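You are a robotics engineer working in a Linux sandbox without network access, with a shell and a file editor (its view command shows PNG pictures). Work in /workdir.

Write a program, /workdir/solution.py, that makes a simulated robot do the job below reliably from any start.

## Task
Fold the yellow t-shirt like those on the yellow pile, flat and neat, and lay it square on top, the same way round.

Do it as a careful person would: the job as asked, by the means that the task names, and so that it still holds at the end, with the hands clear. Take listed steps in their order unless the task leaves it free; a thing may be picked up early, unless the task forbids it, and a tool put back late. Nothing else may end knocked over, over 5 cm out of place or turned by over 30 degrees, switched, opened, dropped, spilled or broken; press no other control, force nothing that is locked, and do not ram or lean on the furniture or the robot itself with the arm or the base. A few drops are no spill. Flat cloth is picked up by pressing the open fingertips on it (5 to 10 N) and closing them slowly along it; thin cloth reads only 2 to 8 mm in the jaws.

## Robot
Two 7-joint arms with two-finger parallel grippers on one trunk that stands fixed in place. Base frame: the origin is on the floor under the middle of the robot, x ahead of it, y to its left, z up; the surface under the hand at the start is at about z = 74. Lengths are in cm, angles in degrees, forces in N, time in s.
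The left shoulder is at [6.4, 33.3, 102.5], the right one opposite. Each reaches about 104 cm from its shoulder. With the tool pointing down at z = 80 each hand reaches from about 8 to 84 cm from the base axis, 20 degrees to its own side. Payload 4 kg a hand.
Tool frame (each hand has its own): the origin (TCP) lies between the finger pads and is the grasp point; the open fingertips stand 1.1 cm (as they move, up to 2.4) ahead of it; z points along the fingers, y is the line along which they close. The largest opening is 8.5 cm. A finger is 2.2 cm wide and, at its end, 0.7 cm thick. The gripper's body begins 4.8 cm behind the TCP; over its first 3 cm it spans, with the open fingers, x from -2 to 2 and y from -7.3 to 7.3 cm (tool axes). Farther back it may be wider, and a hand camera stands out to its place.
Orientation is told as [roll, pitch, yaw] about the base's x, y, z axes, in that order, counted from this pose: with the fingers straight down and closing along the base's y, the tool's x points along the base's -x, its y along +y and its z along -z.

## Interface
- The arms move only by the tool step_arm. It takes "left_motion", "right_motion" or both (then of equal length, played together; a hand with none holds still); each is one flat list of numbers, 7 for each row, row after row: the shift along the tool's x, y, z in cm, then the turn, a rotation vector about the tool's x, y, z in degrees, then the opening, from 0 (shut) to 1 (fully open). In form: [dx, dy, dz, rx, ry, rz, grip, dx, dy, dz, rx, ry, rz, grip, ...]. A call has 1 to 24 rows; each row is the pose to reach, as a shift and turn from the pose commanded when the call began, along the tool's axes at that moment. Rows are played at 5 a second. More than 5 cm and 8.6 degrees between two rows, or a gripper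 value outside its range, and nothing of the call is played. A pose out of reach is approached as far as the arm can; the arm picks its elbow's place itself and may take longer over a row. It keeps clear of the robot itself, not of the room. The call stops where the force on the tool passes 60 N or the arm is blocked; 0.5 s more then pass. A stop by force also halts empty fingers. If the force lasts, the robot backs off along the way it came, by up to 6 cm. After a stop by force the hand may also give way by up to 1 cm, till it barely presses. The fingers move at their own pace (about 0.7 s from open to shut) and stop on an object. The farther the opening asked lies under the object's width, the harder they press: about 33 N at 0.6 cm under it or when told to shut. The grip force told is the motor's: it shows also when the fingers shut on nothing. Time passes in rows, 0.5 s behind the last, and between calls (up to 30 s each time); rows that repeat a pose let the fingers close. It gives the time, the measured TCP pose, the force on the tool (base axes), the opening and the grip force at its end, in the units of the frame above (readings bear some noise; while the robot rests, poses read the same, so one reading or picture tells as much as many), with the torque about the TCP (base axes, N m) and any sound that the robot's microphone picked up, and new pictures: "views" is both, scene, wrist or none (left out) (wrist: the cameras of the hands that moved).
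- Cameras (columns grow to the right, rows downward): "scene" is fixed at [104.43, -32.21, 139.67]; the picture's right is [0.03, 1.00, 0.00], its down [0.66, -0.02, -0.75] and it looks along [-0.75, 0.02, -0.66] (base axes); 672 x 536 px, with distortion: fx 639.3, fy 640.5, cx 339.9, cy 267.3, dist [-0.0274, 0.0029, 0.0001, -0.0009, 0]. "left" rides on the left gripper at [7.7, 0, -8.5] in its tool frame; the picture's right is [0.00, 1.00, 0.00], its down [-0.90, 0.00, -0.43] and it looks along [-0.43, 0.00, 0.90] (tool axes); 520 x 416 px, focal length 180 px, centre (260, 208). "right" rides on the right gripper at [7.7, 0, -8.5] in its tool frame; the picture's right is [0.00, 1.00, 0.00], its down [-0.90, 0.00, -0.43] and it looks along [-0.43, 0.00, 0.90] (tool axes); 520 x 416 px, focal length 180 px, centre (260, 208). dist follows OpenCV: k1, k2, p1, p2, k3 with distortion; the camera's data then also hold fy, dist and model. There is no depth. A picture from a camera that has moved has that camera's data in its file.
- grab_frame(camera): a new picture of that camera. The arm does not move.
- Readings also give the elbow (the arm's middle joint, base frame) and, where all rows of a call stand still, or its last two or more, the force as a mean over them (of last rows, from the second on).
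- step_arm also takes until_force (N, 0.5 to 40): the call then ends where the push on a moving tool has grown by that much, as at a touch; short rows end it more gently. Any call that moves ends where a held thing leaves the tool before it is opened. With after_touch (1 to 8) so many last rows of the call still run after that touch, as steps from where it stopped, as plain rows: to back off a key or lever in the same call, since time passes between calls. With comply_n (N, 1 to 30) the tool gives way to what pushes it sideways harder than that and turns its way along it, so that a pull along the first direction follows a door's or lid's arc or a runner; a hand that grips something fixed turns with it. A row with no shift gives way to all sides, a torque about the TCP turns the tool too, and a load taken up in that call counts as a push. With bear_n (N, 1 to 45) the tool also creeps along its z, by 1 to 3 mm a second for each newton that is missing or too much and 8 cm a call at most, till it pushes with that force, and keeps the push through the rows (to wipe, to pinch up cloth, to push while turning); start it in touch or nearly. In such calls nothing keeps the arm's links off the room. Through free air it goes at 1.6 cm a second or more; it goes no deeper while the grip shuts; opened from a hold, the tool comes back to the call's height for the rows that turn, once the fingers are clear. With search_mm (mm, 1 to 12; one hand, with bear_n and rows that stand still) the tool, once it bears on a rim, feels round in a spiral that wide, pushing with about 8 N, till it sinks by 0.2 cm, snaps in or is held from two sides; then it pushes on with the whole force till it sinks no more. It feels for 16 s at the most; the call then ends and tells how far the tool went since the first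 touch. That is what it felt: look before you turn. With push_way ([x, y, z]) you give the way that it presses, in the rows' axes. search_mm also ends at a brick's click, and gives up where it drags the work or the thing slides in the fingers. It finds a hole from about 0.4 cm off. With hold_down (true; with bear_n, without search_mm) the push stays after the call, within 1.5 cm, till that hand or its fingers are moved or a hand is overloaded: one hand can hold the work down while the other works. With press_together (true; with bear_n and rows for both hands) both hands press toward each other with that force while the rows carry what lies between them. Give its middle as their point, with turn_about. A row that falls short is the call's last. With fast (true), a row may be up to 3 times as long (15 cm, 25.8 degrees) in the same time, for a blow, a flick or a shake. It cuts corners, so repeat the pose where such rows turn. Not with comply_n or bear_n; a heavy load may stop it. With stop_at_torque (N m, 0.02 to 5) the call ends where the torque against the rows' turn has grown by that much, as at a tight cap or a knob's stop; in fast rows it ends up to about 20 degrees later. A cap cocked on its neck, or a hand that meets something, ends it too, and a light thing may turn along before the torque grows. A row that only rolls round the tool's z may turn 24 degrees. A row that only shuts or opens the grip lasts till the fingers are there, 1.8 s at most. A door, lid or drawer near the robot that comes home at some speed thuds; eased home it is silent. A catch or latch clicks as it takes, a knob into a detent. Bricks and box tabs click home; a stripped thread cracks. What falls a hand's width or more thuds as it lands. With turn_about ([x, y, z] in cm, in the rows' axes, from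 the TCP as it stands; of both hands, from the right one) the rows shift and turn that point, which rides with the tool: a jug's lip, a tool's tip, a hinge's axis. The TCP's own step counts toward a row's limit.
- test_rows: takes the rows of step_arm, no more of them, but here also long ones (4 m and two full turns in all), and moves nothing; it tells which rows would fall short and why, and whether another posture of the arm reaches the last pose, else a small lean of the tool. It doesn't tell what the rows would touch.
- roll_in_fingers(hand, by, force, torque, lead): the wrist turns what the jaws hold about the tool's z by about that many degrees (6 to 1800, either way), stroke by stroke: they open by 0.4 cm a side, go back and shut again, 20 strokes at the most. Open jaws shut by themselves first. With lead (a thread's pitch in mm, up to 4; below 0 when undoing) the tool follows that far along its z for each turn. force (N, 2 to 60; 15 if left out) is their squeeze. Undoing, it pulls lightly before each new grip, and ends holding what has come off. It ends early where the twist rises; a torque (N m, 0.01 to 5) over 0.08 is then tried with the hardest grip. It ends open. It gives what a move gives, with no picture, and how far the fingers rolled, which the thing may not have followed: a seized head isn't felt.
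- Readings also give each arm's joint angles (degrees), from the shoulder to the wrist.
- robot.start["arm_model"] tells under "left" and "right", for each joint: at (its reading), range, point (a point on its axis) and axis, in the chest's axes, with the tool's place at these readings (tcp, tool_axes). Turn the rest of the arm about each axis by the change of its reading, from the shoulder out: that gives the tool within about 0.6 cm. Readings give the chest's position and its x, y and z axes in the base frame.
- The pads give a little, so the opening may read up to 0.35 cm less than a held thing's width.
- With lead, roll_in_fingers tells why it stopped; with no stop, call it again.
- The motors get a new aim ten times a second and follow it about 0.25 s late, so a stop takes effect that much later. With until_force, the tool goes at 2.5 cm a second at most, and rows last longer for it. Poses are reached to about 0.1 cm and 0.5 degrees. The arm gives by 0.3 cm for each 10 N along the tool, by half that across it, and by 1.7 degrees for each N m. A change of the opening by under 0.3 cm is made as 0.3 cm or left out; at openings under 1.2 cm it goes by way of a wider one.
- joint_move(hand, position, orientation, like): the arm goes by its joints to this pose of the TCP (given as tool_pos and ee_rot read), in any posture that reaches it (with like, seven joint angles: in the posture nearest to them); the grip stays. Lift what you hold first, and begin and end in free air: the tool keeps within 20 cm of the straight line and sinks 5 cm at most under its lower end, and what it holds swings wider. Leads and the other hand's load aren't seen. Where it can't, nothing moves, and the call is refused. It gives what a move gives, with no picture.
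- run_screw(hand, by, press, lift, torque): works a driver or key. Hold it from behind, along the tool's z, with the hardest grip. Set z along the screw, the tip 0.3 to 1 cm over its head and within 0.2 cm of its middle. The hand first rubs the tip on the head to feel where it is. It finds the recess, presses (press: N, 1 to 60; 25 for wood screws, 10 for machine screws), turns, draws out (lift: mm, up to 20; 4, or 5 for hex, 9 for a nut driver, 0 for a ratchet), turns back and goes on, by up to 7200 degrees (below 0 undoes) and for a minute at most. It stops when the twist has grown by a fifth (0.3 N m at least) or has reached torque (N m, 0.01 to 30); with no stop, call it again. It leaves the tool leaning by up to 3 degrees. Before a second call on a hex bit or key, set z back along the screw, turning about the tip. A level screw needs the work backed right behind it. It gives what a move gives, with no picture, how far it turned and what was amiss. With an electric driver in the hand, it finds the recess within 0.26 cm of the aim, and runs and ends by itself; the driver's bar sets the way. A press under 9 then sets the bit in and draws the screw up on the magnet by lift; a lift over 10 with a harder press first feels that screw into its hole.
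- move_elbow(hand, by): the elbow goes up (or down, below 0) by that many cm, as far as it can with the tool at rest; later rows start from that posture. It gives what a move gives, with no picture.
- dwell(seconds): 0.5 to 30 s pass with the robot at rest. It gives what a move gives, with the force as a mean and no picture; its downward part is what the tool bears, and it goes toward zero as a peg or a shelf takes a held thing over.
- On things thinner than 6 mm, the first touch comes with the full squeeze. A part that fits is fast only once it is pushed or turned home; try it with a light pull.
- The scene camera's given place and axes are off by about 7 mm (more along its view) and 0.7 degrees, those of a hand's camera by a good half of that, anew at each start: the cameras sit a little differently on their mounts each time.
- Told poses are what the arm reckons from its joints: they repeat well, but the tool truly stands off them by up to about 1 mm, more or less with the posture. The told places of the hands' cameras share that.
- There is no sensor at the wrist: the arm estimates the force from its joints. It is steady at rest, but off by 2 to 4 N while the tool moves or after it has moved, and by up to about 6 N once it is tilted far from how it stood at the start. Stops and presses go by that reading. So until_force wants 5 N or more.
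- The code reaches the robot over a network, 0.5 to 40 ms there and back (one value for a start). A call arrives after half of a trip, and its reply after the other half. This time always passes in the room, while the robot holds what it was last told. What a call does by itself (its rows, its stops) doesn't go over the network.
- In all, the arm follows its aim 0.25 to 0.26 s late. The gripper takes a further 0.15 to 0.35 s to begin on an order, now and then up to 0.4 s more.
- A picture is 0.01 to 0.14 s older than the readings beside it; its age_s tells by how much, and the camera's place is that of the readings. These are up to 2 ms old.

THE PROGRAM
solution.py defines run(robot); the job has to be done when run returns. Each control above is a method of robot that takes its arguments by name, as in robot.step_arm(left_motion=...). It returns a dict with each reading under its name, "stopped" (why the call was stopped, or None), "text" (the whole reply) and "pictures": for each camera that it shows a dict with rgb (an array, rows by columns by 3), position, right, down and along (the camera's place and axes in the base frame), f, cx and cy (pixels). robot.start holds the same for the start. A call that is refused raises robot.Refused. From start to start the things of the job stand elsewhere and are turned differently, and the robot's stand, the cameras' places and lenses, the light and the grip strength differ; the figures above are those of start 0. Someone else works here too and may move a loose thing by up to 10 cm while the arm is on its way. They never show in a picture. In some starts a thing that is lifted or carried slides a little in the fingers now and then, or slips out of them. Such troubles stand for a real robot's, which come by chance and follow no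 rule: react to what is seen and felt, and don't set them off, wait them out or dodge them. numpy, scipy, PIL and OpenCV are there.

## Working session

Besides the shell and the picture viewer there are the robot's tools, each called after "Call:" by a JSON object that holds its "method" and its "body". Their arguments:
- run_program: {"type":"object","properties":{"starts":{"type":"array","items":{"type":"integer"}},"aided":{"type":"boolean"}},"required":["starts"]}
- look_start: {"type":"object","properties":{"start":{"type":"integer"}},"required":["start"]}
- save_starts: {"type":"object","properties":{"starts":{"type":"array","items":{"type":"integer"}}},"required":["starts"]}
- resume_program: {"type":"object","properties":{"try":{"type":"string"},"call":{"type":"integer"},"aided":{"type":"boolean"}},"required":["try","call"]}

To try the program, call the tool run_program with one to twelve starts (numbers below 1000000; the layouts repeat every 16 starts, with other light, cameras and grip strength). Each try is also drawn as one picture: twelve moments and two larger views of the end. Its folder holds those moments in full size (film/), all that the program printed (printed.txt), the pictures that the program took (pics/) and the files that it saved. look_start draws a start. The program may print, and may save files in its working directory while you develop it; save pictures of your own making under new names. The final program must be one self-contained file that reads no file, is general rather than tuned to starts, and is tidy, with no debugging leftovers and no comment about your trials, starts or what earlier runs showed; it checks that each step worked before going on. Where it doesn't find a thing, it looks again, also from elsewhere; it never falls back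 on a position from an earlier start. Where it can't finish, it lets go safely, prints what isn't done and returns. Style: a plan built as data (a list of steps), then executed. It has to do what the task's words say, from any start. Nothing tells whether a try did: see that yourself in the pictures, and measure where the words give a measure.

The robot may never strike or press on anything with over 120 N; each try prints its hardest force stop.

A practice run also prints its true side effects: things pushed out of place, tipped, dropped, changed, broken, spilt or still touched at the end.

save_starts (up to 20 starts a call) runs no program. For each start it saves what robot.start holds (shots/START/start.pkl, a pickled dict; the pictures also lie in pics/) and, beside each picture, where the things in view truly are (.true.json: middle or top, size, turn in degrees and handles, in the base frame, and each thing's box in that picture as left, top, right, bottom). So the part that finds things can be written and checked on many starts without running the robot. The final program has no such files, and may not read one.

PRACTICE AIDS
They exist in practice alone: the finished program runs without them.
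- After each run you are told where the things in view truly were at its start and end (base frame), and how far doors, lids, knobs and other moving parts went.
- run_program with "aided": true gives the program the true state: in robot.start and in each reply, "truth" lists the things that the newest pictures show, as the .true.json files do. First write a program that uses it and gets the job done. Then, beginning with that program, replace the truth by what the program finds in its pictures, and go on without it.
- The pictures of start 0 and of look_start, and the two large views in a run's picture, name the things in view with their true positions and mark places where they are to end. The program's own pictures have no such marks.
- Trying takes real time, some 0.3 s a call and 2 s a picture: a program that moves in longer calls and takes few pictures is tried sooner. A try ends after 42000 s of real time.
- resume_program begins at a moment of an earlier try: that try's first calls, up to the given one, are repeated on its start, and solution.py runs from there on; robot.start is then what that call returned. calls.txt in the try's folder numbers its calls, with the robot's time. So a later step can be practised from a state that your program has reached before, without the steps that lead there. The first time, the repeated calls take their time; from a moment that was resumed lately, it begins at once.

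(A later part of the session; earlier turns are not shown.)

```bash
cd /workdir; sed -n 380,761p dev/d_job.py
```

```text
        frames, cost = self.rank(frames, stations, needs, cost + cramping(frames, needs, self.pile_gap), 200)
        log(f'   best frame cost {cost.min():.1f}')  #dev
        return Frame(frames.origin[np.argmin(cost)], frames.up[np.argmin(cost)])

    def frames(self, y, turns):
        """Frames with the point (0, y) anywhere on the table's near part, their collars turned so far from straight in."""
        points = ROOM.xy[::4, ::4][(self.inside[::4, ::4] > 2) & (self.room[::4, ::4] > 3)]
        points = points[apart(points, SHOULDER["left"][:2]) < 110]
        ups = np.tile(way(angle(self.into) + turns), (len(points), 1))
        return Frame(np.repeat(points, len(turns), 0) - y * ups, ups)

    def parkings(self):
        """Places for the pile where both hands reach over it, and their costs."""
        centres = ROOM.xy[::3, ::3][self.inside[::3, ::3] > 8]
        centres = np.r_[[self.pile.origin], centres[apart(centres, self.pile.origin) < 45]]
        pile, (x, y) = Frame(centres, self.pile.up), self.pile.own(centres)
        corners = np.array([pile.at(*corner) for corner in CORNERS * self.half])
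        cost = (reaching(pile, PILE_STATIONS) + over(26 - apart(pile.at(0, -self.half[1] - 3.3), SHOULDER["right"][:2])) ** 2 / 12
                + over(14 - ROOM.read(self.inside, centres)) ** 2 / 6 + (over(3 - ROOM.read(self.room, corners)) ** 2).sum(0)
                + np.hypot(x, y) / 15 + 1.5 * (np.hypot(x, y) > 0) + (np.minimum(np.abs(x), np.abs(y)) > np.hypot(x, y) / 5))
        best = np.argsort(cost)[:200]
        return centres[best], cost[best]

    def choose_places(self):
        """Chooses where to spread the shirt, where the pile takes it, and where the pile waits until then."""
        self.view = self.shirt_view(self.shots[-1], self.pile.origin + 25 * left_of(self.into), 60, 1.5)
        self.place = self.view.centre
        spots, spot_cost = self.rank(self.frames(LENGTH / 2, np.arange(0, 151, 5)), FLAT_STATIONS, FLAT_ROOM, 0, 2000)
        centres, parking_cost = self.parkings()
        parked = Frame(centres, self.pile.up)
        early = (cramping(spots, FLAT_ROOM, lambda xy: self.pile_gap(xy[:, None], parked))
                 + over(2 - self.pile_gap(self.view.rim[::6, None], parked).min(0)) ** 2 / 2)
        late = cramping(spots, FLAT_ROOM, self.pile_gap)[:, None] + 0.5 + early / 20
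        cost = spot_cost[:, None] + parking_cost + np.minimum(early, late)
        best = spot, parking = np.unravel_index(np.argmin(cost), cost.shape)
        self.spot, self.parking = Frame(spots.origin[spot], spots.up[spot]), centres[parking]
        self.waiting = self.parking if early[best] < late[best] else self.pile.origin
        log(f'   PLACES spot {self.uv(self.spot.at(0, 22))} up {wrap(angle(self.spot.up) - angle(self.into)):.0f} cost {spot_cost[spot]:.1f}; pile {self.uv(self.pile.origin)} up {wrap(angle(self.pile.up) - angle(self.into)):.0f} to {self.uv(self.parking)} own {r1(self.pile.own(self.parking))} cost {parking_cost[parking]:.1f} lean {lean_needed("left", parked.at(LINE, -9.5)[parking], 7.5)}; early {early[best]:.1f} late {late[best]:.1f}')  #dev

    def uv(self, p): return r1([(p - SHOULDER["left"][:2]) @ -left_of(self.into), p @ self.into - self.edge])  #dev
  #dev
    def clear_place(self):
        self.move_pile(self.waiting, self.view)

    def look_at_shirt(self, height=52, level=0.4):
        self.view = self.shirt_view(self.look(self.place, height), self.place, height=level)
        return self.view

    def find_shirt(self):
        for attempt in range(5):
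            place = self.place if attempt == 0 else self.spot.at(0, LENGTH / 2) + 20 * (attempt - 1) / 3 * way(120 * attempt)
            with suppress(Setback):
                view = self.shirt_view(self.look(place, 40 if attempt == 0 else 55), place, 60)
                self.place = view.centre
                return view if apart(view.centre, place) < 8 else self.look_at_shirt(46)
        self.stacked = self.edges is not None
        raise Setback("the shirt is not on the table")

    def take(self, part, grips, **heights):
        self.lead = None, None
        self.parts.update(dict.fromkeys(grips, part))
        self.pinch(grips, **heights)

    def pick_up(self):
        """The right hand takes the shirt off the pile, or off the table."""
        stacked, self.stacked = self.stacked, False
        if stacked:
            self.travel({"left": self.rest_pose("left")})
            self.take(None, {"right": Grip(self.pile.at(4.5, 4), -self.pile.right, opening=3.0)}, rest=self.top + 1.5, clear=3.5)
            self.go({"right": (self.tip("right") + 25 * UP,)})
            return
        view, (place, part) = self.find_shirt(), self.lead
        scores = view.sharpness() if place is None else -apart(view.rim, place) / 20
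        point, inward = view.grip(scores - over(effort("right", view.rim) - 2) / 10 - over(5 - self.free(view.rim)) / 30
                                  - over(1.5 - ROOM.read(self.inside, view.rim)))
        view.draw(f'v{self.calls:03d}_tip', self.spot, marks=[point]); self.tell(self.spot); log('   lead', part, place is not None)  #dev
        if V['again'] and part == 'neck': part = None  #dev
        self.take(part, {"right": Grip(point + 1.8 * inward, inward, opening=3.5)}, clear=2.5)

    def draw_out(self, tries=4):
        """Hangs the shirt from one hand and draws it out on the table; the other hand takes its far end.
        Unless the hands then hold the ends of a diagonal, the same is done again from that end."""
        if not tries:
            raise Setback("the shirt does not hang out to its length")
        holder = self.holding()[0]
        taker, part = other(holder), self.parts[holder]
        first, last = (self.spot.at(-10, 47), self.spot.at(-2, -3))[::1 if holder == "right" else -1]
        top, tail = above(first, 52), first + 0.22 * (last - first)
        self.place, self.stacked, self.overlap = self.spot.at(0, LENGTH / 2), False, np.zeros(2)
        self.go({holder: (above(self.tip(holder)[:2], np.clip(self.tip(holder)[2] - TABLE_Z + 14, 0, 52)),)},
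                {holder: (top, tool(bearing(holder, top)))}, {"rows": 2}, {holder: (above(last, 11), tool(bearing(holder, last)))})
        self.check_hold([holder])
        self.show(f'drawn out by {holder} {part}')  #dev
        self.travel({taker: view_pose(taker, tail, 30)})
        view = self.shirt_view(self.picture(taker), tail, 36)
        point, inward = view.grip(apart(view.rim, last))
        view.draw(f'v{self.calls:03d}_tail', self.spot, marks=[point]); self.tell(self.spot)  #dev
        if effort(taker, point) > 50 or ROOM.read(self.inside, point) < 0:
            raise Setback("the shirt's far end is out of reach")
        bundled = apart(point, last) < 29
        again = bundled or part not in ("neck", "sleeve", "hem")
        log('   tail', round(apart(point, last), 1), again)  #dev
        if again:
            self.clear([holder])
        self.take(None if bundled else TAIL[part], {taker: Grip(point + 1.8 * inward, inward, opening=3.5)})
        if again:
            self.draw_out(tries - 1)

    def open_out(self):
        """Lays the shirt by its diagonal, and one hand takes the rim that lies farthest from that: where the diagonal
        ends at the neck, this is the hem's other corner; where it ends at a sleeve, it is the other shoulder."""
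        by_neck = "neck" in self.parts.values()
        (taker,) = (hand for hand in HANDS if self.parts[hand] == ("neck" if by_neck else "hem"))
        keeper, span, side = other(taker), self.tauten(12), -1 if taker == "left" else 1
        regrip = {keeper: (23 * side, 0), taker: (12 * side, 27) if by_neck else (0, 27)}
        x, y, turn = (a.ravel() for a in np.meshgrid(np.arange(-14, 23, 3), np.arange(14, 48, 3), np.arange(-70, 31, 10)))
        frame = self.best_frame(Frame(self.spot.at(x, y), way(angle(-self.spot.up) + turn)),
                                DIAGONAL_STATIONS + [(regrip["left"], regrip["right"], 0)] * (1 + (taker == "left")),
                                DIAGONAL_ROOM, np.hypot(x - 10, y - 26) / 15 + np.abs(turn + 20) / 30)
        self.lay({"left": frame.at(span / 2, 0), "right": frame.at(-span / 2, 0)}, frame.up, ramp(27 if by_neck else 30, 7), 1.3, LOOSE)
        self.let_go({taker: -frame.up})
        place, held = frame.at(6 * side * by_neck, 17), frame.at(side * span / 2, 0)
        view = self.shirt_view(self.look(place, 44, taker), place)
        x, y = frame.own(view.rim)
        point, inward = view.grip(0.94 * y + 0.34 * side * x - 9 * over(apart(view.rim, held) - 34) if by_neck
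                                  else y - over(np.abs(x + 2 * side) - 3))
        view.draw(f'v{self.calls:03d}_corner', self.spot, marks=[point]); self.tell(self.spot); log('   corner', taker, by_neck, r1(frame.own(point)), round(apart(point, held), 1), 'effort', round(effort(taker, point), 1))  #dev
        if frame.own(point)[1] < 12 or ROOM.read(self.inside, point) < 0 or effort(taker, point) > 50:
            raise Setback("no second hold shows within reach")
        self.take("hem" if by_neck else "shoulder", {taker: Grip(point + 2 * inward, inward, opening=3.5)})
        self.lay_flat()
        self.lead = self.tip(taker)[:2], self.parts[taker]

    def lay_flat(self):
        """Lays the shirt, held by its hem or by its top, on the working place."""
        span, y = self.tauten(14), np.mean([LEVEL[part] for part in self.parts.values()])
        by_hem = y < HALF
        trail = self.spot.up if by_hem else -self.spot.up
        self.lay({"left": self.spot.at(-span / 2, y), "right": self.spot.at(span / 2, y)}, trail, ramp(max(y + 1.7, LENGTH - y), 8), 0.9, LOOSE)
        self.let_go({hand: -1.5 * trail for hand in HANDS})
        self.place, self.aligned = self.spot.at(0, LENGTH / 2), not by_hem and span > 26

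    def end_grips(self, part):
        """Grips on the corners of the hem, the shoulders or the sleeves, and a cost for laying the shirt by them."""
        view, grips = self.view, {}
        x, y = self.shirt.own(view.rim)
        for hand, side in zip(HANDS, (-x, x) if view.face_up else (x, -x)):
            scores = {"hem": np.minimum(side, BODY + 2) - y, "shoulder": side + 0.75 * y - 3 * over(side - 14.5),
                      "sleeve": side - 0.3 * np.abs(y - 33) - over(26 - y)}[part]
            point, inward = view.grip(scores - 9 * over(1 - ROOM.read(self.inside, view.rim)))
            grips[hand] = Grip(point + 2.3 * inward, inward, facing(self.shirt.right), 3.0)
        left, right = (grips[hand].place for hand in HANDS)
        return grips, (effort("left", left) / 3 + effort("right", right) / 3 + 3 * max(crowding(left, right, height) for height in (0, 11))
                       + over(20 - apart(left, right)) + over(abs(wrap(angle(right - left) - angle(self.spot.right))) - 110))

    def next_holds(self):
        """The parts to lay the shirt by next, best first: only a wide hold at its top brings the side seams to its edges."""
        left, right = (grip.place for grip in self.end_grips("shoulder")[0].values())
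        top = "shoulder" if apart(left, right) > (20 if self.parts["left"] == "hem" else 23) else "sleeve"
        return ("hem", top) if self.aligned else (top, "hem")

    def lies_flat(self, misfit, slack):
        """Whether the shirt lies face up, with its upper half spread and its lower half roughly so."""
        view, upper = self.view, flat_shape()[1] > 15
        log(f'[{self.calls}] t={self.state["clock"]} FLAT top {np.abs(misfit[upper]).mean():.2f} max {np.abs(misfit[upper]).max():.1f} low {np.abs(misfit[~upper]).mean():.2f} wrinkles {view.wrinkles(self.shirt, 2 * BODY, 20, 39):.2f} area {view.area(view.mask):.0f} print {view.area(view.print):.0f} at {r1(self.shirt.own(view.emblem))} middle {r1(self.spot.own(self.shirt.at(0, 22)))} turn {wrap(angle(self.shirt.up) - angle(self.spot.up)):.0f}'); view.draw(f'v{self.calls:03d}_flat', self.shirt, flat_shape()); self.tell(self.shirt)  #dev
        return view.area(view.print) > 76 and slack > max(
            np.abs(misfit[upper]).mean() / 0.6, np.abs(misfit[upper]).max() / 1.6, np.abs(misfit[~upper]).mean() / 2,
            apart(self.shirt.at(0, PRINT), view.emblem) / 1.5, view.wrinkles(self.shirt, 2 * BODY, 20, 39) / 0.25,
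            abs(wrap(angle(self.shirt.up) - angle(self.spot.up))) / 45)

    def spread(self):
        """Lays the shirt again, by its top and its hem in turn, until it lies flat."""
        for count in range(6):
            self.shirt, misfit = self.look_at_shirt().fit_spread(self.spot.up)
            if self.lies_flat(misfit, 1 + 0.1 * count):
                return
            if self.view.area(self.view.mask) < 950 or np.abs(misfit).mean() > 3:
                raise Setback("the shirt does not lie open")
            self.lead = self.shirt.at(20 if self.view.face_up else -20, 35), "sleeve"
            parts = [part for part in self.next_holds() if self.end_grips(part)[1] < 12]
            log('   holds', [(p, round(self.end_grips(p)[1], 1), r1([self.shirt.own(g.place) for g in self.end_grips(p)[0].values()])) for p in self.next_holds()])  #dev
            if self.state["clock"] > V['stop']: break  #dev
            if not parts or count == 5:
                break
            self.take(parts[0], self.end_grips(parts[0])[0])
            self.lay_flat()
        raise Setback("the shirt does not come to lie flat")

    def halved_place(self):
        """Where the halved shirt is to lie: clear of the pile, and turned so that the left hand twists little to and from there."""
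        def twist(frame, *held):
            return angle(frame.up) - bearing("left", frame.at(*held))

        frames, parked = self.frames(33, np.arange(-30, 101, 5)), Frame(self.parking, self.pile.up)
        cost = (cramping(frames, HALVED_ROOM, lambda xy: self.pile_gap(xy, parked) - 2)
                + (wrap(twist(frames, -BODY, HALF) - twist(self.shirt, -BODY, HALF)) / 75) ** 2
                + (wrap(twist(frames, LINE, HALF) - twist(parked, LINE, -9.5)) / 45) ** 2
                + apart(frames.at(0, 33), self.place) / 40 + lean_needed("right", frames.at(LINE, 42), 0).clip(0) / 8)
        return self.best_frame(frames, HALVED_STATIONS, HALVED_ROOM, cost)

    def fold_half(self):
        """Hangs the shirt by the middles of its sides and lays it down, the hem's half underneath."""
        flat, self.shirt, self.aligned = self.shirt, self.halved_place(), False
        middle = flat.at(0, flat.own(self.view.emblem)[1] - PRINT + HALF)
        headings = facing(way(angle(flat.right) - 0.35 * wrap(angle(self.shirt.up) - angle(flat.up))))
        log('   HALVED at', self.uv(self.shirt.at(0, 33)), 'up', round(wrap(angle(self.shirt.up) - angle(self.into))))  #dev
        self.take("waist", {hand: Grip(middle + out * (min(self.view.extent(middle, out), BODY + 1) - 1.7), -out, headings)
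                            for hand, out in zip(HANDS, (-flat.right, flat.right))})
        span, trail = self.tauten(6), self.shirt.up
        self.lay({"left": self.shirt.at(-span / 2, HALF), "right": self.shirt.at(span / 2, HALF)}, trail, ramp(LENGTH - HALF, 4), 1.1, LAYING)
        self.let_go({hand: -1.5 * trail for hand in HANDS})
        self.place = self.shirt.at(0, 33)

    def see_halved(self):
        """Finds the halved shirt's axes from its fold and its print, and checks that it lies well."""
        self.lead = self.shirt.at(24, 34), "sleeve"
        view = self.look_at_shirt(40, 0.6)
        if view.area(view.print) < 50:
            raise Setback("the halved shirt does not show its print")
        fold, _, misfit = view.fit(lambda: both_sides(((1, 0), (13, 0), 6)), Frame(view.emblem - (PRINT - HALF) * self.shirt.up, self.shirt.up))
        x, y = fold.own(view.grid.xy[view.print])
        self.shirt = shirt = Frame(fold.at(x.mean(), y.max() - EARS), fold.up)
        self.place, near = shirt.at(0, 33), EARS - y.max()
        far = [view.extent(shirt.at(at, 0), shirt.up) for at in (-13, LINE, -LINE, 13)]
        sides = [view.extent(shirt.at(0, near + 2), out) for out in (-shirt.right, shirt.right)]
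        self.edges = near, max(LENGTH - 0.3, far[1], far[2])
        log(f'[{self.calls}] t={self.state["clock"]} HALVED near {near:.1f} far {r1(far)} sides {r1(sides)} crooked {np.abs(misfit).mean():.2f} wrinkles {view.wrinkles(shirt, 20, near + 1, 39):.2f} print {view.area(view.print):.0f}'); view.draw(f'v{self.calls:03d}_halved', shirt, flat_shape()); self.tell(shirt)  #dev
        if (abs(near - 22) > 2.3 or min(far) < 38.5 or max(far) > LENGTH + 3.5 or min(sides) < BODY - 3
                or np.abs(misfit).mean() > 0.8 or view.wrinkles(shirt, 20, near + 1, 39) > 0.3):
            raise Setback("the halves do not lie neatly on each other")

    def fetch_pile(self):
        """Measures the pile anew, for someone may have moved it, and slides it into the reach of both hands."""
        before = self.pile
        self.measure_pile(before)
        if apart(self.pile.origin, before.origin) > 3:
            self.home = Frame(self.home.origin + self.pile.origin - before.origin, self.home.up)
        self.move_pile(self.parking, self.view, 3.5)

    def take_halved(self):
        """Pinches both ends of the line of a side fold; at the collar the fingers gather the hem as well."""
        self.see_halved()
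        shirt, near = self.shirt, self.edges[0]
        planned = self.stances({hand: above(self.pile.at(*at), self.top + 1.5) for hand, at in zip(HANDS, PILE_STATIONS[0])},
                               {"left": facing(self.pile.up)[:1], "right": facing(self.pile.up)}, LAYING)
        headings = {hand: [heading_of(planned[hand]) + angle(shirt.up) - angle(self.pile.up)] for hand in HANDS}
        self.take("waist", {"left": Grip(shirt.at(LINE, near + V['near']), shirt.up, headings["left"]),
                            "right": Grip(shirt.at(LINE, min(2 * near - 1.4, 41.4)), -shirt.up, headings["right"], 4.2, 0.27)}, rest=0.6)
        self.parts["right"] = None

    def stack(self):
        """Lays the hanging shirt on the pile in a zigzag, which folds both of its sides under."""
        levels = np.array([self.shirt.own(self.tip(hand)[:2])[1] for hand in HANDS]) - np.mean(self.edges) + 0.4
        log('   held at', r1([self.shirt.own(self.tip(h)[:2]) for h in HANDS]), 'middle', round(np.mean(self.edges), 1))  #dev
        levels += np.array([-0.5, 0.5]) * V['more']  #dev
        self.stacked = True
        self.lay({hand: self.pile.at(LINE + 0.9, y) for hand, y in zip(HANDS, levels)}, self.pile.right, ZIGZAG, 2.0, LAYING, self.top, 2.5)
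        self.let_go({hand: -0.3 * self.pile.right for hand in HANDS})

    def pat(self):
        """Pats the side folds flat, and feels that the shirt is there."""
        with suppress(Setback): self.check_stack()  #dev
        points, felt = [self.pile.at(*at) for at in PATS], []
        axes = self.stances({"right": above(points[1], self.top + 2)}, {"right": facing(self.pile.right)}, PINCHING)["right"]
        self.travel({"right": (above(points[0], self.top + 14), axes, 6.5), "left": self.rest_pose("left")})
        for point in points:
            self.go({"right": (above(self.tip("right")[:2], self.top + 7),)}, {"right": (above(point, self.top + 7),)},
                    {"right": (above(point, self.top + 4.5),)})
            self.go({"right": (above(point, self.top - 1),), "step": 0.5}, until_force=6)
            felt.append(self.tip("right")[2] + 0.55 - TABLE_Z - self.top)   # open fingers are a little shorter
            self.back_off(5 * UP)
        self.go({"right": (self.tip("right") + 4 * UP,)})
        log('   felt', r1(felt))  #dev
        self.stacked = max(felt) > 0.5
        if min(felt) < 0.3:
            raise Setback("the shirt does not cover the pile")

    def check_stack(self):
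        pile, self.overlap = self.pile, np.zeros(2)
        view = self.pile_view(self.measure_pile(pile), pile.origin, self.top + 2.5)
        self.overlap, self.pile = np.array(pile.own(self.pile.origin)), pile
        overhang = (np.abs(pile.own(view.rim)).max(1) - self.half).max()
        x, y = pile.own(view.grid.xy[view.print]) if view.face_up else (np.full(1, np.inf),) * 2
        offset = max(abs(x.mean()), abs(y.max() - EARS + np.mean(self.edges)))
        rx, ry = pile.own(view.rim); log(f'[{self.calls}] t={self.state["clock"]} ON PILE x {r1([rx.min(), rx.max()])} y {r1([ry.min(), ry.max()])} half {r1(self.half)} overhang {overhang:.1f} print off {x.mean():.1f} {y.max() - EARS + np.mean(self.edges):.1f} wrinkles {view.wrinkles(pile, 16, -10, 6):.2f} overlap {r1(self.overlap)}'); view.draw(f'v{self.calls:03d}_stacked', Frame(pile.at(0, -20), pile.up), (CORNERS * self.half + (0, 20)).T); self.picture('scene'); self.tell(pile); self.picture('left')  #dev
        if overhang > 2.3 or offset > 3 or view.wrinkles(pile, 16, -10, 6) > 0.45:
            raise Setback("the shirt does not lie neatly on the pile")

    def carrier(self, height):
        """A hand that holds the shirt above this height, by a known part if possible."""
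        hands = [hand for hand in HANDS[::-1] if hand in self.holding() and self.tip(hand)[2] > TABLE_Z + height]
        return max(hands, key=lambda hand: self.parts[hand] is not None, default=None)

    def clear(self, hands):
        """Opens these hands and takes them out of the way."""
        shut = {hand: np.zeros(2) for hand in hands if self.opening[hand] == 0}
        if shut:
            self.let_go(shut)
        if self.into is not None:
            self.travel({hand: self.rest_pose(hand) for hand in hands})

    def recover(self, carrier):
        """After a setback: clears the hands, but for one that is to carry on with the shirt."""
        for _ in range(3):
            with suppress(Setback):
                self.straighten(HANDS, 45)
                return self.clear([hand for hand in HANDS if hand != carrier])

    def put_down(self, hand):
        """Lays down the shirt that hangs from a hand."""
        top, end = above(self.spot.at(-4, 42), 50), above(self.spot.at(-8, 10), 6)
        with suppress(Setback):
            self.go({hand: (above(self.tip(hand)[:2], 45),)}, {hand: (top, tool(bearing(hand, top)))}, {hand: (end, tool(bearing(hand, end)))})
        self.recover(None)


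@dataclass
class Step:
    aim: str
    action: Callable
    fallback: str                               # the step to go back to when this one does not work out
    carry: float = 16                           # a hand that then holds the shirt higher than this draws it out anew


PLAN = [
    Step("map the table", Job.survey, "map the table"),
    Step("find the pile", Job.find_pile, "map the table"),
    Step("choose the working place", Job.choose_places, "map the table"),
    Step("clear the working place", Job.clear_place, "clear the working place"),
    Step("pick up the shirt", Job.pick_up, "pick up the shirt"),
    Step("draw the shirt out", Job.draw_out, "pick up the shirt", carry=1),
    Step("open the shirt out", Job.open_out, "pick up the shirt", carry=0),
    Step("spread the shirt face up", Job.spread, "pick up the shirt"),
    Step("fold the shirt in half", Job.fold_half, "spread the shirt face up"),
    Step("check the halved shirt", Job.see_halved, "pick up the shirt"),
    Step("bring the pile in reach of both hands", Job.fetch_pile, "bring the pile in reach of both hands"),
    Step("take the halved shirt", Job.take_halved, "check the halved shirt"),
    Step("fold the shirt's sides onto the pile", Job.stack, "pat the shirt flat", carry=3),
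    Step("pat the shirt flat", Job.pat, "clear the working place"),
    Step("check the shirt on the pile", Job.check_stack, "clear the working place"),
    Step("put the pile back", Job.return_pile, "put the pile back"),
]
MOST_SETBACKS, MOST_SECONDS = 12, 700


def run(robot):
    variants(robot)  #dev
    job, aims = Job(robot), [step.aim for step in PLAN]
    at, failed = 0, []
    while at < len(PLAN):
        step = PLAN[at]
        log(f'== {step.aim} t={job.state["clock"]} call {job.calls}')  #dev
        if job.state['clock'] > V['stop'] + 40 * (at > 11) and at != 7: log('END (cut)'); return  #dev
        try:
            step.action(job)
            if at > 3: job.picture('scene')  #dev
            if at == 14 and V.pop('redo', 0) and job.state['clock'] < V['stop'] - 85: raise Setback('forced redo')  #dev
            at += 1
        except (Setback, ValueError, IndexError, KeyError, TypeError) as trouble:
            if not isinstance(trouble, Setback): import traceback; log(traceback.format_exc())  #dev
            print(f"Could not {step.aim}: {trouble}.")
            log('   SETBACK', trouble); job.show('setback'); job.picture('scene')  #dev
            if job.state['clock'] > V['stop']: log('END (cut)'); return  #dev
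            failed.append(step.aim)
            spent = len(failed) > MOST_SETBACKS or job.state["clock"] > MOST_SECONDS
            carrier = job.carrier(step.carry)
            job.recover(carrier)
            if carrier and (spent or failed[-3:] == [step.aim] * 3):
                job.put_down(carrier)
                at = aims.index("pick up the shirt")
            else:
                at = aims.index("draw the shirt out" if carrier else step.fallback)
            if spent:
                at = min(at, aims.index(step.aim)) if carrier else aims.index(step.aim)
                break
    undone = aims[at:]
    if undone and job.home is not None:
        with suppress(Setback):
            job.return_pile()
            undone.pop()
    print("Not done: " + "; ".join(undone) + "." if undone else "The shirt lies folded on the pile.")
    log('END', job.state['clock'], undone)  #dev
```

```bash
cd /workdir; cat dev/mock.py; cat dev/mockrun.py dev/mall.sh dev/brief.sh dev/ann2.py dev/load.py dev/sheet2.py; ls runs
```

```text
"""Kinematic stand-in for the robot: checks row limits, reach and joint ranges."""
import numpy as np, pickle, copy
from scipy.spatial.transform import Rotation as Rot
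R0=np.diag([-1.,1,-1])
class Refused(Exception): pass
class Kin:
    def __init__(s,m,chest):
        s.q0=np.radians(m['at']); s.P=np.array(m['point'])+chest; s.A=np.array(m['axis'],float); s.A/=np.linalg.norm(s.A,axis=1)[:,None]
        s.t=np.array(m['tcp'])+chest; s.R=Rot.from_matrix(np.array(m['tool_axes']).T).as_matrix(); s.lim=np.radians(m['range'])
    def fk(s,q):
        R=np.eye(3); t=np.zeros(3); P=[];A=[]
        Q=Rot.from_rotvec(s.A*(q-s.q0)[:,None]).as_matrix()
        for i in range(7):
            P.append(R@s.P[i]+t); A.append(R@s.A[i])
            t=t+R@(s.P[i]-Q[i]@s.P[i]); R=R@Q[i]
        return R@s.t+t,R@s.R,np.array(P),np.array(A)
    def ik(s,q,p,R,it=30):
        q=q.copy()
        for k in range(it):
            t,Q,P,A=s.fk(q)
            e=np.r_[(p-t)/30,Rot.from_matrix(R@Q.T).as_rotvec()]
            J=np.vstack([np.cross(A,t-P).T/30,A.T])
            Ji=J.T@np.linalg.inv(J@J.T+2e-3*np.eye(6))
            dq=Ji@e
            if k<2: dq+=(np.eye(7)-Ji@J)@(-0.05*q*np.array([0,0,1,0,1,0,0.3]))
            dq*=min(1,0.3/np.abs(dq).max())
            q=np.clip(q+dq,s.lim[:,0],s.lim[:,1])
            if k>2 and np.abs(e).max()<5e-4: break
        t,Q,P,A=s.fk(q)
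        return q,np.linalg.norm(p-t),np.degrees(Rot.from_matrix(R@Q.T).magnitude())
class Mock:
    Refused=Refused
    def __init__(s,start,world=None):
        import json
        s.start=pickle.load(open(f'/workdir/shots/{start}/start.pkl','rb'))
        seen={}
        for c in ['scene','left','right']:
            for t in json.load(open(f'/workdir/shots/{start}/pics/000_{c}.true.json'))['things']:
                t.pop('box',None); seen[json.dumps(t)]=t
        s.start['truth']=list(seen.values())
        s.K={h:Kin(s.start['arm_model'][h],np.array(s.start['chest position'])) for h in('left','right')}
        s.q={h:s.K[h].q0.copy() for h in s.K}; s.w={h:8.5 for h in s.K}; s.t=0; s.short=0; s.world=world; s.calls=0; s.mingap=99; s.near={}; s.film=[]
    def pose(s,h): return s.K[h].fk(s.q[h])[:2]
    def reply(s,stopped=None):
        s.calls+=1
        r={'stopped':stopped,'text':'','clock':round(s.t,1),'pictures':{},'truth':s.world.truth() if s.world else s.start['truth']}
        for h in s.K:
            p,R,P,A=s.K[h].fk(s.q[h])
            r[h+'_tool_pos']=[float(v) for v in p.round(2)]; r[h+'_ee_rot']=[float(v) for v in Rot.from_matrix(R@R0).as_euler('xyz',degrees=True).round(1)]
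            r[h+'_force']=r[h+'_mean force']=[0,0,round(s.push(h),1)]; r[h+'_width']=s.world.width(h,s.w[h]) if s.world else max(s.w[h],0.4); r[h+'_joint angles']=[float(v) for v in np.degrees(s.q[h]).round(1)]; r[h+'_elbow']=list(P[3]); r[h+'_grasp_force']=0
        return r
    def push(s,h):
        p,R=s.pose(h); sn=0.637-(8.5-s.w[h])/2/5.715; t=p+R[:,2]*(1.1+5.715*(np.sqrt(1-sn*sn)-0.771)); z=t[2]-1.1*abs(R[2,0])-(s.w[h]/2+.7)*abs(R[2,1])
        g=s.world.ground(np.array([[t[0],t[1],99.]]))[0]+.3 if s.world else 74.4
        if s.world and g>80 and (np.linalg.norm(s.world.P[s.world.P[:,2]>80,:2]-t[:2],axis=1)<4).any(): g+=1.2
        box=p-8*R[:,2]-6.2*R[:,0]; cam=p-8.5*R[:,2]+9*R[:,0]
        if g>70 and min(box[2],cam[2])<74.7: print('  MOCK: gripper body at the table',h)
        F=max(0,(g-z)*20)
        if F>30: print(f'  MOCK: {h} presses {F:.0f} N call {s.calls+1}')
        return F
    def gap(s):
        pts={}
        for h in s.K:
            p,R,P,A=s.K[h].fk(s.q[h]); c=[P[1],P[3],P[5],p-5*R[:,2]]
            pts[h]=np.vstack([np.linspace(c[i],c[i+1],10) for i in range(3)])
        return np.linalg.norm(pts['left'][:,None]-pts['right'][None],axis=2).min()
    def step_arm(s,left_motion=None,right_motion=None,fast=False,until_force=None,views=None,bear_n=None,**kw):
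        M={h:np.array(m,float).reshape(-1,7) for h,m in(('left',left_motion),('right',right_motion)) if m is not None}
        n={len(m) for m in M.values()}; assert len(n)==1; n=n.pop(); assert 1<=n<=24
        k=3 if fast else 1; P0={h:s.pose(h) for h in M}
        for h,m in M.items():
            assert np.isfinite(m).all()
            d=np.linalg.norm(np.diff(np.vstack([np.zeros(3),m[:,:3]]),axis=0),axis=1)
            Rs=Rot.from_rotvec(np.vstack([np.zeros(3),m[:,3:6]]),degrees=True); a=np.degrees((Rs[:-1].inv()*Rs[1:]).magnitude())
            if d.max()>5*k or a.max()>8.6*k or m[:,6].min()<0 or m[:,6].max()>1: raise Refused(f'row too far {d.max():.1f} {a.max():.1f}')
        stopped=None; creep={h:0 for h in M}
        for i in range(n):
            qs={h:s.q[h].copy() for h in M}
            for h,m in M.items():
                creep[h]+=.4*(bool(bear_n) and s.push(h)<3); p=P0[h][0]+P0[h][1]@(m[i,:3]+[0,0,creep[h]]); R=P0[h][1]@Rot.from_rotvec(m[i,3:6],degrees=True).as_matrix()
                s.q[h],ep,er=s.K[h].ik(s.q[h],p,R); s.w[h]=8.5*m[i,6]
                if ep>0.5 or er>2:
                    print(f'  MOCK: {h} row {i+1}/{n} short by {ep:.1f} cm {er:.0f} deg at {p.round()} q={np.degrees(s.q[h]).round()}'); s.short+=1; stopped='short'
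                if s.push(h)>(until_force or 1e9)/2: stopped='the force on the tool changed by as much as was asked'
            if until_force and s.world and len(s.world.held)==2 and s.world.taut(s): stopped='taut'
            s.t+=max(0.2,max(np.degrees(np.abs(s.q[h]-qs[h]).max()) for h in M)/50)
            g=s.gap(); s.mingap=min(s.mingap,g)
            if g<13: s.near[s.calls+1]=min(s.near.get(s.calls+1,99),round(g))
            if s.world: s.world.step(s)
            if stopped: break
        s.t+=0.5
        if s.world: s.world.step(s); s.world.step(s); s.film.append(s.world.top())
        return s.reply(stopped)
    def joint_move(s,hand,position,orientation,like):
        print('  MOCK: joint_move',hand); s.q[hand]=s.K[hand].ik(np.radians(like),np.array(position),Rot.from_euler('xyz',orientation,degrees=True).as_matrix()@R0,200)[0]; s.t+=4; return s.reply()
    def move_elbow(s,hand,by): s.t+=1; return s.reply()
    def dwell(s,seconds): s.t+=seconds; return s.reply()
    def test_rows(s,**kw): return s.reply()
    def grab_frame(s,camera):
        r=s.reply()
        if camera=='scene': r['pictures']={'scene':s.start['pictures']['scene']}; return r
        p,R=s.pose(camera)
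        cam=dict(position=p+R@[7.7,0,-8.5],right=R[:,1],down=R@[-.902,0,-.431],along=R@[-.431,0,.902],f=180.5,cx=260.,cy=208.)
        cam['rgb']=s.world.render(cam) if s.world else np.zeros((416,520,3),np.uint8)
        r['pictures']={camera:cam}; return r
import sys,runpy,os,numpy as np,cv2
sys.path.insert(0,'/workdir/dev'); from mock import Mock; from world import World
exec(open('/workdir/dev/ortho.py').read())
for k in map(int,sys.argv[1:]):
    os.makedirs(f'/tmp/mr/{k}',exist_ok=True); os.chdir(f'/tmp/mr/{k}')
    m=Mock(k%16); m.world=World(m,Table(*front_edge(list(m.start['pictures'].values()))),k); m.start['truth']=m.world.truth()
    try: runpy.run_path('/workdir/solution.py')['run'](m)
    finally:
        print(k,'time',round(m.t),'calls',m.calls,'short',m.short,'gap',round(m.mingap),m.near)
        F=[f for i,f in enumerate(m.film) if i==0 or np.abs(f.astype(int)-m.film[i-1]).mean()>.25]
        while len(F)%5: F.append(F[0]*0)
        cv2.imwrite(f'/tmp/mr/{k}/film.png',np.vstack([np.hstack(F[i:i+5]) for i in range(0,len(F),5)])[...,::-1])
cd /workdir
(OMP_NUM_THREADS=1 python3 dev/mockrun.py 0 1 2 3 4 5 6 7 > /tmp/o1 2>&1 & OMP_NUM_THREADS=1 python3 dev/mockrun.py 8 9 10 11 12 13 14 15 > /tmp/o2 2>&1; wait); cat /tmp/o1 /tmp/o2 | grep -v "joint_move" | uniq -w 22 | cut -c1-150
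for k in $(seq 0 15); do echo $k $(grep -ho "early.*" /tmp/mr/$k/log.txt) pushes $(grep -c "   push " /tmp/mr/$k/log.txt) swings $(grep -c "   swing " /tmp/mr/$k/log.txt) $(grep "TIGHT\|FLIP" /tmp/mr/$k/log.txt | sed 's/TIGHT /T/'); done
b=$1; shift
for s in "$@"; do echo "--- $s"; grep "^start\|SETBACK\|FLAT\|HALVED n\|holds\|tauten\|corner [lr]\|   tail\|lead\|felt\|ON PILE\|SHORT\|Trace" runs/${b}_start$s/log.txt | sed 's/np.float64//g; s/ F \[.*\] w/ w/; s/ middle \[[^]]*\]//; s/; the commanded.*//' | cut -c1-175; done
# usage: ann2.py BATCH kinds cols scale start:maxcall|start:a-b ...
exec(open('/workdir/dev/load.py').read())
import re,ast
ims=[]; sc=float(sys.argv[4])
for spec in sys.argv[5:]:
    k,rng=(spec.split(':')+['9999'])[:2]; a,b=([0]+[int(x) for x in rng.split('-')])[-2:]
    d=f'/workdir/runs/{sys.argv[1]}_start{k}'
    T=[l for l in open(d+'/log.txt') if l.startswith('   truth')]
    fs=[f for f in sorted(glob.glob(d+'/v*.png')) if not f.endswith('pile.png')]
    for f,l in zip(fs,T):
        c=int(os.path.basename(f)[1:4])
        if f[:-4].split('_')[-1] not in sys.argv[2].split(',') or not a<=c<=b: continue
        own=ast.literal_eval(re.search(r'own (\[\[.*?\]\])',l).group(1)); neck=ast.literal_eval(re.search(r'neck (\[\[.*?\]\])',l).group(1)); im=cv2.imread(f)
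        im=cv2.resize(im,None,fx=sc,fy=sc,interpolation=cv2.INTER_CUBIC)
        for p,t in zip(own+neck,('h','H','S','s','n')):
            q=(int((p[0]+32)*5*sc),int((54-p[1]-20*('stacked' in f))*5*sc)); cv2.circle(im,q,2,(0,0,255),-1); cv2.putText(im,t,(q[0]+3,q[1]),0,.5,(0,0,200),1)
        cv2.putText(im,k+' '+os.path.basename(f)[1:-4],(3,14),0,.5,(255,255,255),1)
        ims.append(im)
tile(ims,int(sys.argv[3])); print(len(ims))
import json,glob,os,sys,pickle
os.makedirs('/tmp/mr',exist_ok=True); _c=os.getcwd(); os.chdir('/tmp/mr')
for _f in ('a_head','b_arm','c_see'): exec(open(f'/workdir/dev/{_f}.py').read())
os.chdir(_c)
def loadcam(f):
    c=json.load(open(f[:-4]+'.json')); c={k:(np.array(v) if isinstance(v,list) else v) for k,v in c.items()}
    c['rgb']=cv2.imread(f)[...,::-1].copy(); return c
def pics(run): return sorted(glob.glob(f'/workdir/runs/{run}/pics/*.png'))
def starts(k): return [loadcam(f'/workdir/shots/{k}/pics/000_{c}.png') for c in ('scene','left','right')]
def tile(ims,cols,out='/workdir/pics/v.png'):
    h=max(i.shape[0] for i in ims); w=max(i.shape[1] for i in ims)
    ims=[np.pad(i,((0,h-i.shape[0]),(0,w-i.shape[1]),(0,0))) for i in ims]
    while len(ims)%cols: ims.append(ims[0]*0)
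    cv2.imwrite(out,np.vstack([np.hstack(ims[i:i+cols]) for i in range(0,len(ims),cols)]))
def picture_of(d,call):
    G=[int(l.split()[0]) for l in open(d+'/calls.txt') if 'grab_frame' in l]
    return sorted(glob.glob(d+'/pics/*.png'))[3+G.index(call)]
# usage: sheet2.py RUN firstcall lastcall [cols] [cams]  -> pictures taken in that range of calls
exec(open('/workdir/dev/load.py').read())
d='/workdir/runs/'+sys.argv[1]; a,b=int(sys.argv[2]),int(sys.argv[3]); cols=int(sys.argv[4]) if len(sys.argv)>4 else 3
cams=sys.argv[5].split(',') if len(sys.argv)>5 else ['scene','left','right']
G=[int(l.split()[0]) for l in open(d+'/calls.txt') if 'grab_frame' in l]; P=sorted(glob.glob(d+'/pics/*.png'))[3:]
ims=[]
for c,f in zip(G,P):
    if a<=c<=b and f[:-4].split('_')[-1] in cams:
        im=cv2.imread(f); im=cv2.resize(im,(620,496)); cv2.putText(im,f'{c} '+os.path.basename(f),(4,18),0,.6,(255,255,255),2); ims.append(im)
tile(ims,cols); print(len(ims))
002_start10
003_start10
003_start11
003_start2
003_start3
004_start1
004_start10
004_start11
004_start12
004_start13
004_start14
004_start2
004_start3
004_start4
004_start7
004_start8
004_start9
005_start0
005_start1
005_start10
005_start13
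005_start15
005_start2
005_start3
005_start4
005_start5
005_start6
005_start8
005_start9
006_start1
006_start10
006_start11
006_start12
006_start13
006_start14
006_start2
006_start3
006_start4
006_start5
006_start7
006_start8
007_start1
008_start2
009_start16
009_start17
009_start18
009_start19
009_start21
009_start22
009_start24
009_start25
009_start26
009_start29
009_start30
009_start31
010_start2
010_start3
010_start5
010_start8
011_start2
011_start3
011_start5
011_start8
012_start34
012_start35
012_start36
012_start37
012_start39
012_start40
012_start41
012_start42
012_start43
012_start44
012_start46
012_start47
```

```bash
cd /workdir; bash dev/brief.sh 012 34 35 36 37 39 40 | cut -c1-165
```

```text
--- 34
start 7 {'again': True, 'redo': False, 'more': 1.2, 'near': 1.9, 'stop': 375}
   lead neck False
   tail 37.6 True
   tail 44.8 False
   tauten 42.9 -> 48.6 taut False w 0.18 0.22
   corner left False [5.1, 21.4] 36.4 effort 0.2
   tauten 34.5 -> 40.9 taut True w 0.48 0.22
[69] t=144.6 FLAT top 2.73 max 5.4 low 2.18 wrinkles 0.37 area 997 print 0 at [0.1, 21.2] turn -77
   holds [('hem', (24.4), [[10.9, 4.9], [-14.1, 0.8]]), ('sleeve', (63.2), [[14.9, 33.5], [-7.6, 32.8]])]
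   SETBACK the shirt does not come to lie flat
   lead sleeve True
   tail 27.9 True
   tail 43.0 True
   SETBACK the shirt's far end is out of reach
   SETBACK the shirt's far end is out of reach
   tail 36.5 False
   tauten 34.7 -> 40.9 taut True w 0.22 0.41
   corner right False [-5.0, 15.7] 29.6 effort 0.0
   tauten 28.8 -> 36.8 taut True w 0.22 0.48
[148] t=314.6 FLAT top 1.27 max 2.8 low 4.34 wrinkles 0.36 area 1164 print 64 at [-1.7, 26.6] turn -119
   holds [('hem', (17.7), [[-1.9, 3.0], [13.3, 8.0]]), ('shoulder', (71.7), [[-13.5, 36.1], [13.4, 36.3]])]
   SETBACK the shirt does not come to lie flat
   lead sleeve True
   tail 39.0 False
   tauten 37.2 -> 47.5 taut True w 0.44 0.44
   corner left False [-1.0, 17.6] 28.5 effort 0.6
   tauten 27.0 -> 35.7 taut True w 0.37 0.44
[189] t=412.8 FLAT top 0.76 max 1.7 low 2.43 wrinkles 0.55 area 1248 print 0 at [0.5, 23.2] turn -101
   holds [('hem', (33.4), [[12.2, 5.2], [-12.4, 7.6]]), ('shoulder', (63.2), [[13.3, 35.8], [-13.8, 37.2]])]
   SETBACK the shirt does not come to lie flat
--- 35
start 7 {'again': True, 'redo': False, 'more': 1.2, 'near': 1.9, 'stop': 375}
   lead neck False
   tail 41.1 True
   tail 46.5 False
   tauten 44.7 -> 48.9 taut False w 0.24 0.52
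   corner left False [4.9, 25.8] 39.1 effort 0.2
   tauten 37.1 -> 44.8 taut True w 0.32 0.44
[69] t=152.4 FLAT top 1.35 max 3.4 low 7.29 wrinkles 0.16 area 981 print 0 at [-1.2, 26.4] turn 3
   SETBACK the shirt does not lie open
   lead shoulder True
   tail 39.9 True
   tail 39.1 False
   tauten 37.5 -> 48.7 taut False w 0.28 0.44
   corner left False [-0.9, 18.3] 29.8 effort 0.8
   tauten 28.0 -> 34.8 taut True w 0.48 0.36
[120] t=277.8 FLAT top 0.50 max 1.0 low 2.06 wrinkles 0.13 area 1300 print 85 at [-0.7, 26.7] turn -106
   holds [('hem', (3.1), [[-9.9, 5.1], [12.4, 6.3]]), ('shoulder', (63.1), [[-13.8, 37.0], [13.6, 37.1]])]
   tauten 21.1 -> 25.8 taut True w 0.48 0.28
[133] t=316.1 FLAT top 0.41 max 0.7 low 1.58 wrinkles 0.10 area 1263 print 82 at [0.3, 26.5] turn -8
   tauten 26.6 -> 32.6 taut True w 0.0 0.36
   SETBACK the cloth has slipped from the fingers
[146] t=341.8 FLAT top 2.86 max 5.7 low 7.34 wrinkles 0.37 area 728 print 10 at [-0.0, 23.8] turn -63
   SETBACK the shirt does not lie open
   lead None False
   tail 41.8 True
   tail 45.5 False
--- 36
start 6 {'again': False, 'redo': True, 'more': 0.6, 'near': 1.9, 'stop': 375}
   lead neck False
   SETBACK stopped in row 6 (right hand): the held thing left the tool
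   lead None False
   tail 42.3 True
   tail 46.1 False
   tauten 44.2 -> 48.9 taut False w 0.48 0.28
   corner left False [-0.9, 30.3] 38.4 effort 0.6
   tauten 36.2 -> 43.1 taut True w 0.32 0.28
[80] t=175.2 FLAT top 1.05 max 2.8 low 6.78 wrinkles 0.15 area 1062 print 86 at [-4.0, 26.3] turn -143
   SETBACK the shirt does not lie open
   lead shoulder True
   tail 33.9 True
   tail 42.3 False
   tauten 40.6 -> 48.7 taut False w 0.32 0.28
   corner left False [-1.0, 18.9] 30.1 effort 1.0
   tauten 27.9 -> 35.2 taut True w 0.28 0.28
[131] t=297.8 FLAT top 0.85 max 2.2 low 1.84 wrinkles 0.21 area 1267 print 59 at [-1.7, 28.3] turn 99
   holds [('hem', (63.2), [[-13.3, 5.6], [13.4, 4.4]]), ('shoulder', (10.1), [[-13.1, 37.0], [13.9, 37.5]])]
   tauten 26.0 -> 31.5 taut True w 0.32 0.4
   SHORT clock: 319.1 left hand out of reach, approached as far as the arm can: row 11 (row 11: the arm would meet the other arm; short by 1.4 cm and 1.0 degrees) le
   SETBACK an arm fell short
   SHORT clock: 324.6 left hand out of reach, approached as far as the arm can: row 5 (row 5: the arm would meet the other arm; short by 3.1 cm and 0.0 degrees) left
   tail 40.5 True
   tail 45.9 False
--- 37
start 13 {'again': False, 'redo': True, 'more': 0.6, 'near': 1.9, 'stop': 375}
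   lead neck False
   tail 35.5 False
   tauten 33.6 -> 45.1 taut False w 0.44 0.4
   corner right True [13.1, 24.1] 25.9 effort 0.0
   tauten 24.7 -> 28.7 taut True w 0.4 0.23
[59] t=118.3 FLAT top 0.58 max 1.4 low 1.69 wrinkles 0.23 area 1250 print 78 at [0.1, 26.0] turn 10
   tauten 26.9 -> 32.9 taut True w 0.27 0.0
   SETBACK the cloth has slipped from the fingers
[72] t=143.2 FLAT top 1.72 max 3.2 low 6.14 wrinkles 0.39 area 864 print 45 at [2.5, 26.0] turn 113
   SETBACK the shirt does not lie open
   lead None False
   tail 45.2 True
   tail 41.1 False
   tauten 39.3 -> 48.7 taut False w 0.32 0.23
   corner left False [-0.9, 24.2] 33.7 effort 0.9
   tauten 31.1 -> 42.3 taut True w 0.23 0.21
[123] t=246.9 FLAT top 2.56 max 7.3 low 7.92 wrinkles 0.49 area 809 print 80 at [0.0, 23.2] turn 110
   SETBACK the shirt does not lie open
   lead shoulder True
   tail 43.7 True
   tail 44.3 False
   tauten 42.6 -> 49.0 taut False w 0.21 0.32
   corner left False [5.0, 30.4] 42.4 effort 0.4
   tauten 40.5 -> 46.0 taut True w 0.32 0.32
[174] t=353.8 FLAT top 1.20 max 3.6 low 5.20 wrinkles 0.19 area 1098 print 1 at [-0.5, 25.4] turn -4
   holds [('hem', (149.1), [[13.6, 11.1], [-14.1, 9.9]]), ('shoulder', (139.4), [[15.3, 36.9], [-14.3, 37.6]])]
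   SETBACK the shirt does not come to lie flat
   lead sleeve True
   tail 42.7 False
--- 39
start 6 {'again': False, 'redo': True, 'more': 0.6, 'near': 1.9, 'stop': 375}
   lead neck False
   tail 40.0 False
   tauten 38.3 -> 48.4 taut False w 0.27 0.2
   corner right True [15.5, 18.3] 20.3 effort 0.0
   tauten 18.4 -> 23.2 taut True w 0.27 0.27
[58] t=119.1 FLAT top 0.88 max 2.0 low 1.45 wrinkles 0.18 area 1258 print 78 at [-1.2, 25.5] turn -4
   holds [('shoulder', (0.4), [[-12.6, 34.2], [12.7, 37.4]]), ('hem', (0.3), [[-10.2, 2.3], [11.7, 3.0]])]
   tauten 26.0 -> 33.6 taut True w 0.37 0.0
   SETBACK the cloth has slipped from the fingers
   lead None False
   SETBACK the shirt's far end is out of reach
   SETBACK the shirt's far end is out of reach
   SETBACK the shirt's far end is out of reach
   lead None False
   tail 37.1 True
   tail 41.2 False
   tauten 39.7 -> 46.9 taut True w 0.37 0.37
   corner left False [-5.6, 15.7] 23.5 effort 112.4
   SETBACK no second hold shows within reach
   tail 41.9 False
   tauten 40.2 -> 46.8 taut True w 0.31 0.37
   corner left False [4.9, 17.4] 32.9 effort 0.7
   SHORT clock: 338.2 left joints allow a turn about the tool's z of: [180.0, -190.0]
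   SETBACK an arm fell short
   tail 44.3 False
   tauten 42.7 -> 48.5 taut False w 0.37 0.37
   corner left False [4.8, 20.0] 35.3 effort 0.6
   tauten 34.3 -> 40.7 taut True w 0.37 0.37
[190] t=414.2 FLAT top 1.66 max 3.2 low 1.50 wrinkles 0.32 area 1069 print 5 at [0.3, 20.8] turn -86
   holds [('hem', (17.8), [[13.5, 5.7], [-11.6, 2.7]]), ('sleeve', (63.5), [[12.3, 34.3], [-9.2, 32.6]])]
   SETBACK the shirt does not come to lie flat
--- 40
start 8 {'again': False, 'redo': True, 'more': 1.2, 'near': 1.9, 'stop': 375}
   lead neck False
   tail 36.5 False
   tauten 35.1 -> 46.3 taut True w 0.31 0.27
   corner right True [10.5, 22.6] 25.7 effort 0.0
   tauten 23.6 -> 28.7 taut True w 0.31 0.31
[60] t=142.5 FLAT top 0.77 max 2.2 low 1.05 wrinkles 0.21 area 1299 print 76 at [0.3, 26.1] turn -2
   holds [('shoulder', (0.3), [[-13.0, 36.1], [13.5, 37.7]]), ('hem', (0.0), [[-13.8, 2.5], [12.1, 4.7]])]
   tauten 23.6 -> 32.3 taut True w 0.37 0.31
[72] t=175.2 FLAT top 0.32 max 1.0 low 0.76 wrinkles 0.12 area 1419 print 84 at [0.2, 26.8] turn -3
   tauten 26.9 -> 29.9 taut True w 0.37 0.31
[86] t=204.2 HALVED near 20.9 far [41.1, 42.2, 42.7, 40.5] sides [15.8, 16.2] crooked 0.06 wrinkles 0.07 print 88
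[92] t=207.9 HALVED near 20.8 far [40.9, 42.0, 42.7, 40.3] sides [15.8, 16.2] crooked 0.08 wrinkles 0.10 print 89
   SETBACK stopped in row 8 (left hand): the held thing left the tool
   tail 26.7 True
   tail 45.3 True
   tail 45.1 False
   tauten 43.6 -> 49.0 taut False w 0.37 0.37
   corner right False [-0.8, 31.4] 40.3 effort 0.0
   tauten 38.1 -> 46.1 taut True w 0.37 0.0
   SETBACK the cloth has slipped from the fingers
   tail 46.1 False
   tauten 44.3 -> 48.9 taut False w 0.37 0.41
   corner right False [-0.5, 31.2] 40.0 effort 0.0
   tauten 37.6 -> 46.8 taut True w 0.0 0.48
   SETBACK the cloth has slipped from the fingers
```

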